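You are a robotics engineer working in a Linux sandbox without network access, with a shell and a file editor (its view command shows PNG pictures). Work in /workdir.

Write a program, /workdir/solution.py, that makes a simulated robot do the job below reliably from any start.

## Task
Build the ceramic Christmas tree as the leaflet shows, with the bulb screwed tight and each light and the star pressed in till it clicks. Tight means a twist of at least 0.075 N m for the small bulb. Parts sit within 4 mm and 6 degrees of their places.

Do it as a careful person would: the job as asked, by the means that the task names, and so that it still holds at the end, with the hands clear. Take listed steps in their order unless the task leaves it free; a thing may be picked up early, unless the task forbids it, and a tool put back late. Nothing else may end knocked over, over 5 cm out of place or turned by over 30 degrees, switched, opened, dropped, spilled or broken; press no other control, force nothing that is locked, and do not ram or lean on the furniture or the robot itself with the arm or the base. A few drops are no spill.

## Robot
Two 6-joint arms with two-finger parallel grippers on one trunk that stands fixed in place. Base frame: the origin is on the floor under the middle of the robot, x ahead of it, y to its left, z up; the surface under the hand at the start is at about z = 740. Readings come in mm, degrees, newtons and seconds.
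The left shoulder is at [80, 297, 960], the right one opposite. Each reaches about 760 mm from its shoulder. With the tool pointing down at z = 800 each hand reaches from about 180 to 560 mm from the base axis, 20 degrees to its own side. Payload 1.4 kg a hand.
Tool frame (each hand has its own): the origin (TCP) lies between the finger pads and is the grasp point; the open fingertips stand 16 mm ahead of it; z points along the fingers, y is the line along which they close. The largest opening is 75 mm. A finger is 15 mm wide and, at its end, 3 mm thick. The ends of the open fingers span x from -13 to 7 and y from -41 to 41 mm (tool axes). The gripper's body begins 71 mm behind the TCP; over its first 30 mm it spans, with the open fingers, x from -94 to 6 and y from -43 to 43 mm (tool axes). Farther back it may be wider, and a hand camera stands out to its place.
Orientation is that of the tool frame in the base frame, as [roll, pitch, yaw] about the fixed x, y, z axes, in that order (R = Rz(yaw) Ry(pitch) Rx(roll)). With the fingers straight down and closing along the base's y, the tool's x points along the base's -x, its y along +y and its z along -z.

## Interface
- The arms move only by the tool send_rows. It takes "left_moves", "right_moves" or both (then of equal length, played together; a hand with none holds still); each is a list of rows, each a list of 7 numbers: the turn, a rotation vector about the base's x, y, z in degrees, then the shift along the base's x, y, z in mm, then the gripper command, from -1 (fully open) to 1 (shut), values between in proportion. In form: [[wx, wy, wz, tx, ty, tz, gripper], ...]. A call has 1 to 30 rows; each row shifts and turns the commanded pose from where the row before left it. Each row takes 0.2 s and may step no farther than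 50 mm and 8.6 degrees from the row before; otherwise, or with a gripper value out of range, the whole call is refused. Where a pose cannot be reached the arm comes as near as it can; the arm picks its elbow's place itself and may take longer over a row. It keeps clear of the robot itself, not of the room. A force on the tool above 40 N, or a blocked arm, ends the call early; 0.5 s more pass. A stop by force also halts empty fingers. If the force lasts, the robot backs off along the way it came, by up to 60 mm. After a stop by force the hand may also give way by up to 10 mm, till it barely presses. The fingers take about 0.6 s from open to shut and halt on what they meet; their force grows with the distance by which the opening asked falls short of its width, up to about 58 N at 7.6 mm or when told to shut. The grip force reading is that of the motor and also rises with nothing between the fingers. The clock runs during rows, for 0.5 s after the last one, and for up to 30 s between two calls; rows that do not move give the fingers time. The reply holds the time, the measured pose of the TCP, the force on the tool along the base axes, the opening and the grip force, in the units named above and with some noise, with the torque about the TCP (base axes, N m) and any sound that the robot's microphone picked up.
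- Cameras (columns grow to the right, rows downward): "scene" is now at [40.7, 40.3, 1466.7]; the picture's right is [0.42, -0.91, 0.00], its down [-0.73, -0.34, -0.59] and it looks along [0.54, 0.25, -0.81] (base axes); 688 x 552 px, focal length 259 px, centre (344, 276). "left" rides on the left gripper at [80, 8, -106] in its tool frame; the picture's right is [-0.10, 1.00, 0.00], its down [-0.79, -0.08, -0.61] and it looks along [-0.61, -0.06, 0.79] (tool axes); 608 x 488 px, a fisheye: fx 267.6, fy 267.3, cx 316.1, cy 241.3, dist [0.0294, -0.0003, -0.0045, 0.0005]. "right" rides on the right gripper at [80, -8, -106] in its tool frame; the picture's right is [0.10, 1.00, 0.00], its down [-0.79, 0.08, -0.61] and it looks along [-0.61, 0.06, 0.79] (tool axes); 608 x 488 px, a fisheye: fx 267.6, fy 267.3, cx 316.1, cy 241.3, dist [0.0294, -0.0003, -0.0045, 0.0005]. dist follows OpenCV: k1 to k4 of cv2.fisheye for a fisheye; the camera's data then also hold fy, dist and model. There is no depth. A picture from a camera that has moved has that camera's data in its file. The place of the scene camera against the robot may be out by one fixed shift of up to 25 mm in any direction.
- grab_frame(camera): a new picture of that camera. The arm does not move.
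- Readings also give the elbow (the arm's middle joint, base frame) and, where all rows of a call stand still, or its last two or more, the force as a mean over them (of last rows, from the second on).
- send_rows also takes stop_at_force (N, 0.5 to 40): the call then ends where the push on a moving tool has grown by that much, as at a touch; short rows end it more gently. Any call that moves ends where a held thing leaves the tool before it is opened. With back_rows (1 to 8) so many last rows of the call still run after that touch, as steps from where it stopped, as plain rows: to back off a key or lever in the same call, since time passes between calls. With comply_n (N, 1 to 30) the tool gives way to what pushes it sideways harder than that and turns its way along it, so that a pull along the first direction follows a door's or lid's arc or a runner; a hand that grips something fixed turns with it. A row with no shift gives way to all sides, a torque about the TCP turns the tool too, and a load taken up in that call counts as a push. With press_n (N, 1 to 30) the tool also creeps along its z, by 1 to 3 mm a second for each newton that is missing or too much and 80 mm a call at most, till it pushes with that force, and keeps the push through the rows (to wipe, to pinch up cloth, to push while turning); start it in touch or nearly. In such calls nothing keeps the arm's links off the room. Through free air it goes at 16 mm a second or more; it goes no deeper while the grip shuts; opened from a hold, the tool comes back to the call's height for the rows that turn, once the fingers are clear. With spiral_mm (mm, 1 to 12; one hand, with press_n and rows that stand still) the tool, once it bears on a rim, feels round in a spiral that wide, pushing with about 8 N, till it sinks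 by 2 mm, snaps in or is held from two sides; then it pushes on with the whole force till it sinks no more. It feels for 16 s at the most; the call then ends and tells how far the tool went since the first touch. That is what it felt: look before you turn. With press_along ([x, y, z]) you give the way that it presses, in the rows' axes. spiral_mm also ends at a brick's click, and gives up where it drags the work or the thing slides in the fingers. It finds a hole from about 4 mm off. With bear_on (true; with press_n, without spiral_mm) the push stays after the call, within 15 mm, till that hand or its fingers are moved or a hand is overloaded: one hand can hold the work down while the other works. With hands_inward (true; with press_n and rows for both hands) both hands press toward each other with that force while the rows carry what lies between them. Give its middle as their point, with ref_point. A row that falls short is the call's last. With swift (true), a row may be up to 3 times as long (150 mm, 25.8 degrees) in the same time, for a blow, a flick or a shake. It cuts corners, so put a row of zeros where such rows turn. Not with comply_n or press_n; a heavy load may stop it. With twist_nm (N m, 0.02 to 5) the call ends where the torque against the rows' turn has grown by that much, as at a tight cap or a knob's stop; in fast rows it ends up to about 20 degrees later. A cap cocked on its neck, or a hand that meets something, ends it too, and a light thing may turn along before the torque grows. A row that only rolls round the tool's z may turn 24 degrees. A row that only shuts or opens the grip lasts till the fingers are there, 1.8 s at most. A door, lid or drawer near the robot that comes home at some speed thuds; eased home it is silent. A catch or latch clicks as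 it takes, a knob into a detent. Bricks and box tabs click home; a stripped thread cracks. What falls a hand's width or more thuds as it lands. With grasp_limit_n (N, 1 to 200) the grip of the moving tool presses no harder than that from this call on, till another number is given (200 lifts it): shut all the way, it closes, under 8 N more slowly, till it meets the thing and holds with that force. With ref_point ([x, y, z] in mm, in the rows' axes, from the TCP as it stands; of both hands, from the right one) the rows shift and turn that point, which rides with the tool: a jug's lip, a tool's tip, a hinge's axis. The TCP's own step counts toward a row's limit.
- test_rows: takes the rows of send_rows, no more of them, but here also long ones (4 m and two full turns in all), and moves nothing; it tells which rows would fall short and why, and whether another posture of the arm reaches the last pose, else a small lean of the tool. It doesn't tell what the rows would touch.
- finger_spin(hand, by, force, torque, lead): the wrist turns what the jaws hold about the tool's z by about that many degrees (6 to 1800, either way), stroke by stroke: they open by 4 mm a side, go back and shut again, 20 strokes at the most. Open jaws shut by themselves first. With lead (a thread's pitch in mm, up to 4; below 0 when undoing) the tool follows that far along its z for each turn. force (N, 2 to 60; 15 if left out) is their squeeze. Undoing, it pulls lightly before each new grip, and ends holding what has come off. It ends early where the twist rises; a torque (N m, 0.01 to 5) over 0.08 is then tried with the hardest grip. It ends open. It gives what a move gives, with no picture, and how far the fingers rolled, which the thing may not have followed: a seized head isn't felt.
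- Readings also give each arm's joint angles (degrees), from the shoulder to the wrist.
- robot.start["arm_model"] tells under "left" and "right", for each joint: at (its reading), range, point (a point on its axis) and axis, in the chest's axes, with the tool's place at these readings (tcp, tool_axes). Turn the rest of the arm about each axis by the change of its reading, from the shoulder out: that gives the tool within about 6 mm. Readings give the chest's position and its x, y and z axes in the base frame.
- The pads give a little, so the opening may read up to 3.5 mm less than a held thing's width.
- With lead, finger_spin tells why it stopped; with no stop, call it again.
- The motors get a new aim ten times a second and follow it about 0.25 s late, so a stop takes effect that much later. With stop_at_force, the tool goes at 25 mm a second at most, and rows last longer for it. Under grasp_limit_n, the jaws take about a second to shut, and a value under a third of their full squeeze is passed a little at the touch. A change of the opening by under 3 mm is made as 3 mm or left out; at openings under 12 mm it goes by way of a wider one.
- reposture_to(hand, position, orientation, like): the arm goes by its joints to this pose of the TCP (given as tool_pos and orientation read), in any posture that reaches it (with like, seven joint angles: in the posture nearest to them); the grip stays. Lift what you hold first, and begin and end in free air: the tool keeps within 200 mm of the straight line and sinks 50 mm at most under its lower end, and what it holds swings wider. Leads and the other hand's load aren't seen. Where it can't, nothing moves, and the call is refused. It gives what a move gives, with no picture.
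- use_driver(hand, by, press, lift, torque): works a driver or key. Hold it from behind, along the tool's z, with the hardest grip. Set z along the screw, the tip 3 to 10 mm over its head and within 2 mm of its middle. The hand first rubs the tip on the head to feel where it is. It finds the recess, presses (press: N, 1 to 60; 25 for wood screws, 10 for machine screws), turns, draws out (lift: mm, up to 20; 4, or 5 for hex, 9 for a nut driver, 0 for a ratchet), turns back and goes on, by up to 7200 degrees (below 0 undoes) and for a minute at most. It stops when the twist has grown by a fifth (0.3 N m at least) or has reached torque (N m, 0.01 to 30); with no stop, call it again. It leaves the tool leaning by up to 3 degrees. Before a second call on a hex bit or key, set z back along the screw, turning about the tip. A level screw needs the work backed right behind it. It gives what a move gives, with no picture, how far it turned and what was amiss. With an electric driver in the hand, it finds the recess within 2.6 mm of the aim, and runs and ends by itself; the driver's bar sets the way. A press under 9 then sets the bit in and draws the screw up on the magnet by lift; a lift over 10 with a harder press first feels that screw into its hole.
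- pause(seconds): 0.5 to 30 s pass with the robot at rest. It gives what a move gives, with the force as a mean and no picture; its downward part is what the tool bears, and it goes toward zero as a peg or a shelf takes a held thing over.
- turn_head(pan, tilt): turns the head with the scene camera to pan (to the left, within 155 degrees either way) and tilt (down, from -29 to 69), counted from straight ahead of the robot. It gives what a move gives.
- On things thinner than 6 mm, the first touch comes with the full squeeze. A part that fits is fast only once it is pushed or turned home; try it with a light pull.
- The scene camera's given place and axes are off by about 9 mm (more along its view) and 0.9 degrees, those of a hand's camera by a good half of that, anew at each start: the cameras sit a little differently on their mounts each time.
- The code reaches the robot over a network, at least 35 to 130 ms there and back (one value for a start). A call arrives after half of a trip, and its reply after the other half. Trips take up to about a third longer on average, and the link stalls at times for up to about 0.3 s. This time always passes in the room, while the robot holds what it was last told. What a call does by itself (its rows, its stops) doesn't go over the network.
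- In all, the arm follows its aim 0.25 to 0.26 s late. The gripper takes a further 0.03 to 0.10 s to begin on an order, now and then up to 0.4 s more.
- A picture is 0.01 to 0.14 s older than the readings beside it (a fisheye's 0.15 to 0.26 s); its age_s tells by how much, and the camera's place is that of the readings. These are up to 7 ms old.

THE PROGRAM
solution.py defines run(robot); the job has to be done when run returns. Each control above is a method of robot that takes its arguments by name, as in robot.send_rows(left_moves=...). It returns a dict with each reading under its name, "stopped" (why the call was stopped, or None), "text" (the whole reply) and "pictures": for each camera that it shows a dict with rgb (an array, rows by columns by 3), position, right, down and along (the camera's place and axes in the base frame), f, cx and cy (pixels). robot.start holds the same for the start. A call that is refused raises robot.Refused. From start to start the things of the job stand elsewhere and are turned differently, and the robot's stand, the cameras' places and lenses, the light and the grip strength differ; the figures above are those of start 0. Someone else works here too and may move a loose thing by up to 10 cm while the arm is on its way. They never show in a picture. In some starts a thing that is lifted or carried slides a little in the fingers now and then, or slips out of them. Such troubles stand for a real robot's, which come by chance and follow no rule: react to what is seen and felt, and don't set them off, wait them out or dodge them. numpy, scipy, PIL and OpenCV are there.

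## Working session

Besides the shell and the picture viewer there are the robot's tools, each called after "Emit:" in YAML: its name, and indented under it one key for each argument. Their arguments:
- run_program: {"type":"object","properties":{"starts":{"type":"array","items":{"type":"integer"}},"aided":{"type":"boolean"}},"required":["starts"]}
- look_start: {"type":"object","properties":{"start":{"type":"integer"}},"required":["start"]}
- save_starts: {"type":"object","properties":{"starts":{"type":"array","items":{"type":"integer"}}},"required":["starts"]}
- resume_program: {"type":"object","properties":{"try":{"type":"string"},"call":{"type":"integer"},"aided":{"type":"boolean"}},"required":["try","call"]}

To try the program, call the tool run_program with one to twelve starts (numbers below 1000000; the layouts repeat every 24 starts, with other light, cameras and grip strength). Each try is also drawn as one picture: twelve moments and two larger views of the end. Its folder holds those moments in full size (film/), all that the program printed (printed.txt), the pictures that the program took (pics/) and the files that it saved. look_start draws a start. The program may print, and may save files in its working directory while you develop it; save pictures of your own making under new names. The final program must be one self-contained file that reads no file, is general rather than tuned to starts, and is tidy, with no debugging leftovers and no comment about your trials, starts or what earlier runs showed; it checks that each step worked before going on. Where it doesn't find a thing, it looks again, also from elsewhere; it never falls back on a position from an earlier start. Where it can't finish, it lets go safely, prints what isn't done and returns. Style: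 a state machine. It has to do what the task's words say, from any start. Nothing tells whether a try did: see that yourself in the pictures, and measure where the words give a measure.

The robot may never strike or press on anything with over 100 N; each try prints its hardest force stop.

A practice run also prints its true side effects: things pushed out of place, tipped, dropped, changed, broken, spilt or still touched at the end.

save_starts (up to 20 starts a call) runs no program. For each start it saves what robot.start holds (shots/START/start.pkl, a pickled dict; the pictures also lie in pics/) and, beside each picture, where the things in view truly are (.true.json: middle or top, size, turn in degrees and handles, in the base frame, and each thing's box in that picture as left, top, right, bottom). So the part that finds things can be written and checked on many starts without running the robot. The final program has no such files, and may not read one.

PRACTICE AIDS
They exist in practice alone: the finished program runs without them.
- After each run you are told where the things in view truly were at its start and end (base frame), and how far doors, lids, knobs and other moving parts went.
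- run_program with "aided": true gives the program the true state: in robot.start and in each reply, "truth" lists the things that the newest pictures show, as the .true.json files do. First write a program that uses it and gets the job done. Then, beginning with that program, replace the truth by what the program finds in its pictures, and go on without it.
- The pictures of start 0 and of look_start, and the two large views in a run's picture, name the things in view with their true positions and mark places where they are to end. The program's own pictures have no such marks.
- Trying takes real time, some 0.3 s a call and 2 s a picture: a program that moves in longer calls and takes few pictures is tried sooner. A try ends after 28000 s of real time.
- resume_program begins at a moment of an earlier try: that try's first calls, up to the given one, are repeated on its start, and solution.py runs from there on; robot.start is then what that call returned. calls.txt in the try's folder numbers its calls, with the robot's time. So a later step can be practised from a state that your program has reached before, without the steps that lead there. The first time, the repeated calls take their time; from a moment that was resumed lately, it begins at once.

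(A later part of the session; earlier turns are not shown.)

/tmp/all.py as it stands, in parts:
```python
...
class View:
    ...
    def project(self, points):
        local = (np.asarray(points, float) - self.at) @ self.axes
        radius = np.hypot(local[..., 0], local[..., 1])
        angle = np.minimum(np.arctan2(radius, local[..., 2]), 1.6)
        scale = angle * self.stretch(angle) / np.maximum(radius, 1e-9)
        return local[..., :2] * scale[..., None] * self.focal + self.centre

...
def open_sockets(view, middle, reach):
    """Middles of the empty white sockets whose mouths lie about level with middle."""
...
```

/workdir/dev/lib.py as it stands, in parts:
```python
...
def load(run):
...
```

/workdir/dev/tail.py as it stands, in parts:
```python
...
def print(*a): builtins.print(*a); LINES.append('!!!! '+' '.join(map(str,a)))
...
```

```bash
cd /workdir/dev; cat > t.py <<'E'
from plot import *
L=pickle.load(open('/tmp/looks.pkl','rb')); cache={}; out=[]
for s in L:
    if s['run'] not in cache: cache={s['run']:load(s['run'])}
    V=cache[s['run']][1]
    for k in s['looks']:
        vs=[]
        for v in (V[k['i']-1],V[k['i']]):
            c=v.project(k['mouth']).astype(int); lo=np.clip(c-110,0,None); v.rgb=v.rgb[lo[1]:c[1]+110,lo[0]:c[0]+110].astype(np.float16); v.centre=v.centre-lo; v.arm=None; v.e=None; vs.append(v)
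        k['views']=vs
pickle.dump(L,open('/tmp/looks2.pkl','wb'))
E
python3 t.py; cat > t.py <<'E'
from plot import *
L=pickle.load(open('/tmp/looks2.pkl','rb'))
for s in L:
    for k in s['looks']:
        for v in k['views']: v.rgb=v.rgb.astype(np.float32)
res=[]
for s in L:
    if s['state']!='light': continue
    k=s['looks'][0]; row=[]
    for v in k['views']:
        o=open_sockets(v,s['guess'],28); d=np.linalg.norm(o-s['guess'],axis=1)
        row.append((len(o),(o[d.argmin()]-s['guess'])[:2].round() if len(o) else None))
    fin=(s['looks'][-1]['mouth']-s['guess']).round()
    if any(r[0]!=1 for r in row) or any(np.linalg.norm(r[1])>7 for r in row): print(s['run'][-3:],k['n'],s['kind'],row,fin)
E
python3 t.py
```

```text
145 334 red [(0, None), (1, array([ 1., -2.]))] [-0.  1.  2.]
145 428 red [(1, array([ 9., -5.])), (1, array([11., -9.]))] [ 9. -6.  2.]
145 553 red [(0, None), (1, array([-0., -0.]))] [-2.  2.  2.]
145 667 red [(0, None), (1, array([ 1., -1.]))] [-1.  1.  2.]
145 842 yellow [(1, array([2., 7.])), (1, array([ 2., -2.]))] [-1.  2.  3.]
145 893 yellow [(1, array([16., -2.])), (1, array([ 15., -13.]))] [-18.  14.   5.]
145 954 yellow [(0, None), (1, array([ 3., -4.]))] [1. 0. 2.]
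145 1006 yellow [(1, array([-3.,  9.])), (1, array([-4.,  0.]))] [-4.  4.  2.]
145 1048 yellow [(0, None), (1, array([ 1., -5.]))] [1. 0. 2.]
145 1113 blue [(0, None), (1, array([ 1., -4.]))] [-2.  3.  6.]
145 1161 blue [(0, None), (1, array([ 1., -5.]))] [-2.  2.  5.]
145 1205 blue [(0, None), (1, array([ 2., -4.]))] [-1.  2.  5.]
145 1252 blue [(0, None), (1, array([ 2., -4.]))] [-2.  2.  5.]
146 323 red [(0, None), (0, None)] [ 5. -3.  2.]
146 362 red [(0, None), (0, None)] [0. 0. 3.]
146 417 red [(0, None), (1, array([-2., -1.]))] [-2.  3.  3.]
146 460 red [(1, array([4., 6.])), (1, array([-1., -3.]))] [-0.  1.  2.]
146 509 red [(0, None), (1, array([-1., -2.]))] [-1.  2.  2.]
146 551 red [(0, None), (1, array([0., 0.]))] [0. 1. 2.]
146 766 yellow [(1, array([ 4., 14.])), (1, array([-0.,  1.]))] [-1.  2.  4.]
146 861 yellow [(0, None), (1, array([ 3., -4.]))] [ 1. -0.  4.]
146 917 yellow [(1, array([2., 9.])), (1, array([-2., -2.]))] [-2.  2.  3.]
146 1000 yellow [(0, None), (1, array([-1., -2.]))] [-0.  1.  2.]
146 1066 blue [(0, None), (1, array([ 1., -2.]))] [-1.  2.  7.]
146 1099 blue [(0, None), (1, array([ 0., -4.]))] [-1.  2.  6.]
146 1147 blue [(0, None), (0, None)] [-1.  1.  6.]
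146 1194 blue [(0, None), (1, array([ 2., -5.]))] [0. 1. 5.]
147 240 red [(0, None), (1, array([1., 0.]))] [ 1. -1.  1.]
147 282 red [(0, None), (1, array([-1.,  2.]))] [-1.  1. -1.]
147 315 red [(0, None), (1, array([-1.,  2.]))] [ 0. -1. -0.]
147 357 red [(0, None), (1, array([-1.,  1.]))] [-1.  0. -0.]
147 411 red [(0, None), (1, array([-1.,  2.]))] [-1.  0. -1.]
147 459 red [(0, None), (1, array([-2.,  3.]))] [-3.  3.  0.]
147 533 red [(0, None), (1, array([-1.,  3.]))] [0. 0. 1.]
147 594 yellow [(0, None), (1, array([-1.,  0.]))] [0. 1. 2.]
147 632 yellow [(0, None), (1, array([-1., -2.]))] [-0.  0.  1.]
147 678 yellow [(0, None), (1, array([ 0., -2.]))] [ 2. -1.  1.]
147 711 yellow [(0, None), (1, array([-1.,  1.]))] [-0.  0.  1.]
147 805 yellow [(0, None), (1, array([-2.,  1.]))] [-1.  2.  0.]
147 887 blue [(0, None), (1, array([ 2., -3.]))] [ 0. -0.  4.]
147 937 blue [(0, None), (1, array([-2., -3.]))] [0. 0. 4.]
147 985 blue [(0, None), (1, array([-1., -3.]))] [0. 0. 3.]
147 1035 blue [(0, None), (1, array([-2., -3.]))] [-0.  1.  3.]
150 343 red [(0, None), (1, array([ 2., -4.]))] [ 4. -3.  1.]
150 373 red [(0, None), (1, array([-3., -1.]))] [-1.  1.  2.]
150 406 red [(0, None), (1, array([-3., -0.]))] [-2.  2.  3.]
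150 446 red [(0, None), (1, array([ 4., -3.]))] [ 3. -2.  2.]
150 499 red [(0, None), (1, array([ 2., -1.]))] [ 2. -2.  2.]
150 540 red [(0, None), (1, array([1., 1.]))] [-0.  0.  2.]
150 603 yellow [(0, None), (1, array([1., 2.]))] [-1.  1.  2.]
150 655 yellow [(0, None), (1, array([ 9., -7.]))] [ 6. -4.  2.]
150 712 yellow [(1, array([-2., 17.])), (1, array([-5.,  3.]))] [-6.  5.  3.]
150 761 yellow [(0, None), (1, array([11., -9.]))] [11. -8.  4.]
150 834 yellow [(0, None), (1, array([-1., -1.]))] [-2.  2.  2.]
150 890 yellow [(0, None), (1, array([-1.,  1.]))] [-2.  2.  3.]
150 946 yellow [(0, None), (1, array([ 5., -6.]))] [ 3. -2.  3.]
150 997 blue [(0, None), (1, array([ 2., -0.]))] [-3.  3.  5.]
150 1029 blue [(0, None), (1, array([ 1., -7.]))] [-2.  2.  6.]
150 1083 blue [(0, None), (1, array([ 3., -5.]))] [-2.  2.  5.]
150 1130 blue [(0, None), (1, array([ 0., -5.]))] [-3.  2.  5.]
152 260 red [(0, None), (1, array([-1., -2.]))] [-1.  1.  2.]
152 418 red [(0, None), (1, array([-0., -3.]))] [0. 0. 2.]
152 472 red [(0, None), (1, array([0., 0.]))] [-0.  1.  1.]
152 530 red [(0, None), (1, array([ 0., -1.]))] [-1.  0.  1.]
152 584 yellow [(1, array([5., 5.])), (1, array([-1., -3.]))] [-0.  1.  3.]
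152 617 yellow [(0, None), (1, array([ 1., -1.]))] [0. 0. 2.]
152 664 yellow [(0, None), (1, array([-1., -2.]))] [-0.  2.  3.]
152 711 yellow [(0, None), (1, array([-1., -2.]))] [-1.  2.  2.]
152 758 yellow [(0, None), (1, array([ 0., -3.]))] [0. 1. 3.]
152 829 blue [(1, array([ 20., -10.])), (1, array([ 3., -5.]))] [0. 0. 5.]
152 877 blue [(0, None), (1, array([-1., -4.]))] [-1.  2.  4.]
152 925 blue [(1, array([17., -9.])), (1, array([ 0., -4.]))] [-1.  1.  5.]
152 972 blue [(0, None), (1, array([-1., -5.]))] [ 1. -0.  5.]
158 231 red [(0, None), (1, array([-0., -2.]))] [ 1. -1.  1.]
158 262 red [(0, None), (1, array([-3., -1.]))] [-1.  0. -0.]
158 293 red [(0, None), (1, array([-0., -1.]))] [ 1. -1.  0.]
158 345 red [(0, None), (1, array([ 0., -2.]))] [ 1. -0.  0.]
158 395 red [(0, None), (1, array([-0., -1.]))] [ 2. -1.  0.]
158 445 red [(0, None), (1, array([ 0., -2.]))] [ 1. -0.  0.]
158 493 yellow [(0, None), (1, array([-3., -1.]))] [ 0. -0.  0.]
158 525 yellow [(0, None), (2, array([-1., -0.]))] [ 1. -1.  1.]
158 623 yellow [(0, None), (1, array([ 1., -2.]))] [ 1. -0.  1.]
158 673 yellow [(0, None), (1, array([ 0., -2.]))] [1. 0. 1.]
161 264 red [(0, None), (1, array([ 2., -2.]))] [ 3. -1.  2.]
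164 198 red [(0, None), (1, array([-3.,  1.]))] [-3.  2.  1.]
```

```bash
cd /workdir/dev; wc -l src/*.py; cat src/10_geometry.py src/20_arm.py
```

```text
    76 src/10_geometry.py
   184 src/20_arm.py
    94 src/25_view.py
   105 src/27_outline.py
   212 src/28_things.py
   247 src/30_rig.py
   164 src/40_calibrate.py
   297 src/50_find.py
   216 src/55_plan.py
   226 src/58_hands.py
   346 src/60_builder.py
  2167 total
import collections
import copy
import heapq
import itertools

import cv2
import numpy as np
from scipy.spatial.distance import cdist
from scipy.spatial.transform import Rotation

# ---------------------------------------------------------------- geometry

UP = np.array([0.0, 0.0, 1.0])
TABLE = 740.0


def turn(vector):
    """Rotation matrix of a rotation vector in degrees."""
    return cv2.Rodrigues(np.radians(np.asarray(vector, float)))[0]


def turn_of(matrix):
    """Rotation vector, in degrees, of a rotation matrix."""
    return Rotation.from_matrix(matrix).as_rotvec(degrees=True)


def unit(v):
    v = np.asarray(v, float)
    return v / np.linalg.norm(v, axis=-1, keepdims=True)


def cross(a, b):
    return np.array([a[1] * b[2] - a[2] * b[1], a[2] * b[0] - a[0] * b[2], a[0] * b[1] - a[1] * b[0]])


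def heading(degrees):
    return np.array([np.cos(np.radians(degrees)), np.sin(np.radians(degrees)), 0.0])


def bearing(v):
    return float(np.degrees(np.arctan2(v[1], v[0])))


def apart(a, b):
    """Distance between two places as seen from above."""
    return float(np.hypot(a[0] - b[0], a[1] - b[1]))


def wrap(angle, period=360.0):
    return (angle + period / 2) % period - period / 2


def either_way(*sizes):
    return [0] + [sign * size for size in sizes for sign in (1, -1)]


def frame_along(axis):
    """Some rotation whose z is the given axis."""
    axis = unit(axis)
    x = unit(cross(np.eye(3)[np.argmin(np.abs(axis))], axis))
    return np.array([x, cross(axis, x), axis]).T


def attitude(yaw, pitch=0.0, roll=0.0):
    """Tool rotation: fingers down, leaned toward the heading yaw by pitch, the camera trailing."""
    return turn([0, 0, yaw]) @ turn([0, -pitch, 0]) @ turn([roll, 0, 0]) @ np.diag([-1.0, 1.0, -1.0])


def least_squares(residual, x, step, rounds=5):
    """Gauss-Newton with forward differences of the given steps."""
    x = np.array(x, float)
    for _ in range(rounds):
        r = residual(x)
        jac = np.array([residual(x + e) - r for e in np.diag(step)]).T
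        x = x - step * np.linalg.lstsq(jac, r, rcond=None)[0]
    return x, residual(x)


# ---------------------------------------------------------------- arms

JOINTS = [0, 1, 3, 4, 5, 6]
STRAIGHT = 17.0  # degrees at which the elbow is all but straight
DEAD_BAND = np.array([0.05, 0.2, 0.15, 0.45, 0.45, 0.45])  # degrees by which friction holds each joint back
PLAY = np.array([0.07, 0.0, 0.0, 0.03, 0.09, 0.08])  # degrees of backlash behind each motor
STIFFNESS = np.array([6.5, 6.5, 6.5, 0.21, 0.18, 0.18])  # N m a degree between aim and motor
SAG = np.array([0.0, 0.045, 0.0, 0.42, 1.1, 0.0])  # degrees a N m between motor and link, under the arm's weight
YIELD = np.array([0.02, 0.02, 0.02, 0.85, 1.5, 0.0])  # the same under a load on the tool
# Calibration: joint offsets, camera shift and turn on its mount, shift and lean of the arm's foot.
SPREAD = np.array([2.5, 2.5, 2.5, 2.5, 2.5, 2.5, 6, 6, 6, 1.5, 1.5, 1.5, 10, 10, 5, 1, 1])
PAD = np.array([0.0, 0.0, 10.0])


def balls(*chains):
    """Balls as rows of x, y, z and radius, from chains given by their first ball, last ball and count."""
    return np.concatenate([np.linspace(first, last, count) for first, last, count in chains])


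FINGER = balls(((5, 1.5, 15, 1.5), (-5, 1.5, 15, 1.5), 3),
               ((5, 1, 7, 1), (5, 1, -70, 1), 9), ((5, 4, 7, 1), (5, 21, -65, 1), 9),
               ((-11, 1, 8, 1), (-92, 1, -68, 1), 13), ((-11, 3.5, 8, 1), (-92, 12, -68, 1), 13),
               ((-8, 6, -15, 5), (-30, 10, -60, 10), 4), ((-45, 7, -50, 7), (-65, 7, -65, 7), 2))
HAND = balls(((-10, -38, -85, 14), (-10, 38, -85, 14), 5), ((-78, -38, -85, 14), (-78, 38, -85, 14), 5),
             ((-44, 0, -105, 42), (-44, 0, -240, 48), 5), ((-10, 0, -115, 6), (65, 0, -113, 10), 7))


class Arm:
    """Kinematics of one arm, both as its motors read it and as it truly stands."""

    def __init__(self, name, start):
        self.name, self.side = name, 1 if name == "left" else -1
        model, chest = start["arm_model"][name], np.array(start["chest position"], float)
        self.home = np.array(model["at"], float)[JOINTS]
        self.limits = np.array(model["range"], float)[JOINTS]
        self.points = np.array(model["point"], float)[JOINTS] + chest
        self.axes = unit(np.array(model["axis"], float)[JOINTS])
        self.tcp = np.array(model["tcp"], float) + chest
        self.tool = Rotation.from_matrix(np.array(model["tool_axes"]).T).as_matrix()
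        self.foot = self.points[0]
        self.calibration, self.gains = np.zeros(17), None
        self.q, self.drift, self.grip = self.home.copy(), np.zeros(6), -1.0
        self.lag, self.push = {1: DEAD_BAND.copy(), -1: -DEAD_BAND}, None
        self.read(start)
        self.aim = self.q.copy()
        self.let_go()
        position, rotation = self.forward(self.q)
        picture = start["pictures"][name]
        self.lens_at = rotation.T @ (np.array(picture["position"]) - position)
        self.lens_axes = rotation.T @ picture_axes(picture)

    def chain(self, q):
        rotation, shift, points, axes = np.eye(3), np.zeros(3), [], []
        for point, axis, angle in zip(self.points, self.axes, q - self.home):
            points.append(rotation @ point + shift)
            axes.append(rotation @ axis)
            step = turn(axis * angle)
            shift = shift + rotation @ (point - step @ point)
            rotation = rotation @ step
        return rotation @ self.tcp + shift, rotation @ self.tool, np.array(points), np.array(axes)

    def forward(self, q):
        return self.chain(q)[:2]

    def inverse(self, position, rotation, q):
        """Joint angles near q for a pose as read, and what is left of the error."""
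        q, weight, left = np.array(q, float), np.array([1, 1, 1, 4, 4, 4.0]), []
        for _ in range(30):
            at, facing, points, axes = self.chain(q)
            miss = cv2.Rodrigues(rotation @ facing.T)[0][:, 0]
            error = np.r_[position - at, np.degrees(miss)] * weight
            left.append(np.linalg.norm(error))
            if left[-1] < 0.01 or (len(left) > 8 and left[-1] > 0.9 * left[-4]):
                break
            jac = np.vstack([np.radians(np.cross(axes, at - points).T), axes.T]) * weight[:, None]
            step = np.linalg.solve(jac.T @ jac + (0.002 + 0.05 * min(left[-1], 20)) * np.eye(6), jac.T @ error)
            q = np.clip(q + step * min(1, 25 / np.abs(step).max()), *self.limits.T)
        return q, left[-1]

    def read(self, reply):
        """Take new readings, and from their change the side on which each joint's play lies."""
        self.force = np.array(reply[self.name + "_ft_force"], float)
        self.gap = float(reply[self.name + "_finger_gap"])
        rotation = Rotation.from_euler("xyz", reply[self.name + "_orientation"], degrees=True).as_matrix()
        rough = np.array(reply[self.name + "_joint angles"], float)[JOINTS]
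        q = self.inverse(np.array(reply[self.name + "_tool_pos"], float), rotation, rough)[0]
        self.drift = np.clip(self.drift + np.where(np.abs(q - self.q) > 0.08, q - self.q, 0) / 0.12, -1, 1)
        self.q = q

    def torques(self, q, force, point=PAD):
        """What each joint has to give for a point of the tool to exert a force."""
        at, facing, points, axes = self.chain(q)
        return np.cross(axes, at + facing @ point - points) @ force / 1000

    def effort(self):
        """What each joint gives toward a push."""
        return (self.aim - self.q) * STIFFNESS * bool(self.push)

    def bend(self, q, drift):
        """How far the links lie from the motors under their weight and that of the load, and by their play."""
        at, facing, points, axes = self.chain(q)
        centres = np.vstack([(points[1:5] + points[2:6]) / 2, at + facing @ [-38, 0, -105], at + facing @ PAD])
        weights = np.array([11.8, 8.8, 4.4, 3.9, 6.9, self.weight]) / 1000
        torque = np.zeros(6)
        for i in (1, 3, 4):
            torque[i] = axes[i] @ cross(UP, weights[i - 1:] @ (centres[i - 1:] - points[i]))
        return SAG * torque - PLAY * drift

    def true_pose(self, bent, calibration):
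        position, rotation = self.forward(bent + calibration[:6])
        lean = turn([calibration[15], calibration[16], 0])
        return self.foot + lean @ (position - self.foot) + calibration[12:15], lean @ rotation

    def pose(self, q=None):
        """True pose of the tool, now or at the given motor angles."""
        drift = self.drift if q is None else 0.0
        q = self.q if q is None else q
        return self.true_pose(q + self.bend(q, drift), self.calibration)

    def where(self, point):
        """True place of a point of the tool."""
        position, rotation = self.pose()
        return position + rotation @ point

    def mount(self, calibration=None):
        """True place and axes of the camera in the tool frame."""
        c = self.calibration if calibration is None else calibration
        return self.lens_at + c[6:9], turn(c[9:12]) @ self.lens_axes

    def solve(self, position, rotation, seed=None, spare=1.0):
        """Motor angles for a true pose, or None where it lies out of reach."""
        c = self.calibration
        lean = turn([c[15], c[16], 0]).T
        position = self.foot + lean @ (np.asarray(position, float) - c[12:15] - self.foot)
        bent, error = self.inverse(position, lean @ rotation, self.home if seed is None else seed)
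        q = bent - c[:6]
        margin = min((q - self.limits[:, 0]).min(), (self.limits[:, 1] - q).min(), (q[2] - STRAIGHT) / 4)
        if error > 0.3 or margin < spare:
            return None
        return q - self.bend(q, 0.0)

    def hand(self, position, rotation, gap):
        """Balls that cover the hand at a pose."""
        finger = FINGER + [0, gap / 2, 0, 0]
        return placed(np.vstack([finger, finger * [1, -1, 1, 1], HAND, [*self.lens_at, 16]]), position, rotation)

    def body(self, q, gap=None):
        """Balls that cover the hand, its load and, last, the forearm."""
        points = self.chain(q)[2] + self.calibration[12:15]
        forearm = balls(((*points[2], 50), (*points[3], 45), 6))
        pose = self.pose(q)
        return np.vstack([self.hand(*pose, self.gap if gap is None else gap), placed(self.bulk, *pose), forearm])

    def berth(self):
        """Balls that the other arm keeps out of: the robot wants more room round wrist and forearm."""
        body = self.body(self.q)
        body[body[:, 3] > 44, 3] += 35
        return body

    def take_up(self, thing, hold):
        """Note that the hand holds a thing, and how that lies in it: the fingers have drawn it to their middle."""
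        position, rotation = self.pose()
        self.held, self.hold, self.held_axes = thing, hold, rotation.T @ thing.axes
        self.held_at = rotation.T @ (thing.foot - position) - [0, rotation[:, 1] @ (thing.middle - position), 0]
        self.bulk, self.taken_from = placed(thing.bulk(), self.held_at, self.held_axes), thing.foot.copy()

    def holding_upright(self, foot, yaw):
        """Pose of the tool, at a heading, with which what it holds stands upright on a place."""
        down = -self.held_axes[:, 2]
        rotation = attitude(yaw, np.degrees(np.arctan2(down[0], down[2])))
        return foot - rotation @ self.held_at, rotation

    def let_go(self):
        self.held, self.weight, self.bulk = None, 0.0, np.zeros((0, 4))


def placed(rows, position, rotation):
    return np.c_[rows[:, :3] @ rotation.T + position, rows[:, 3]]


def picture_axes(picture):
    return Rotation.from_matrix(np.array([picture["right"], picture["down"], picture["along"]]).T).as_matrix()
```

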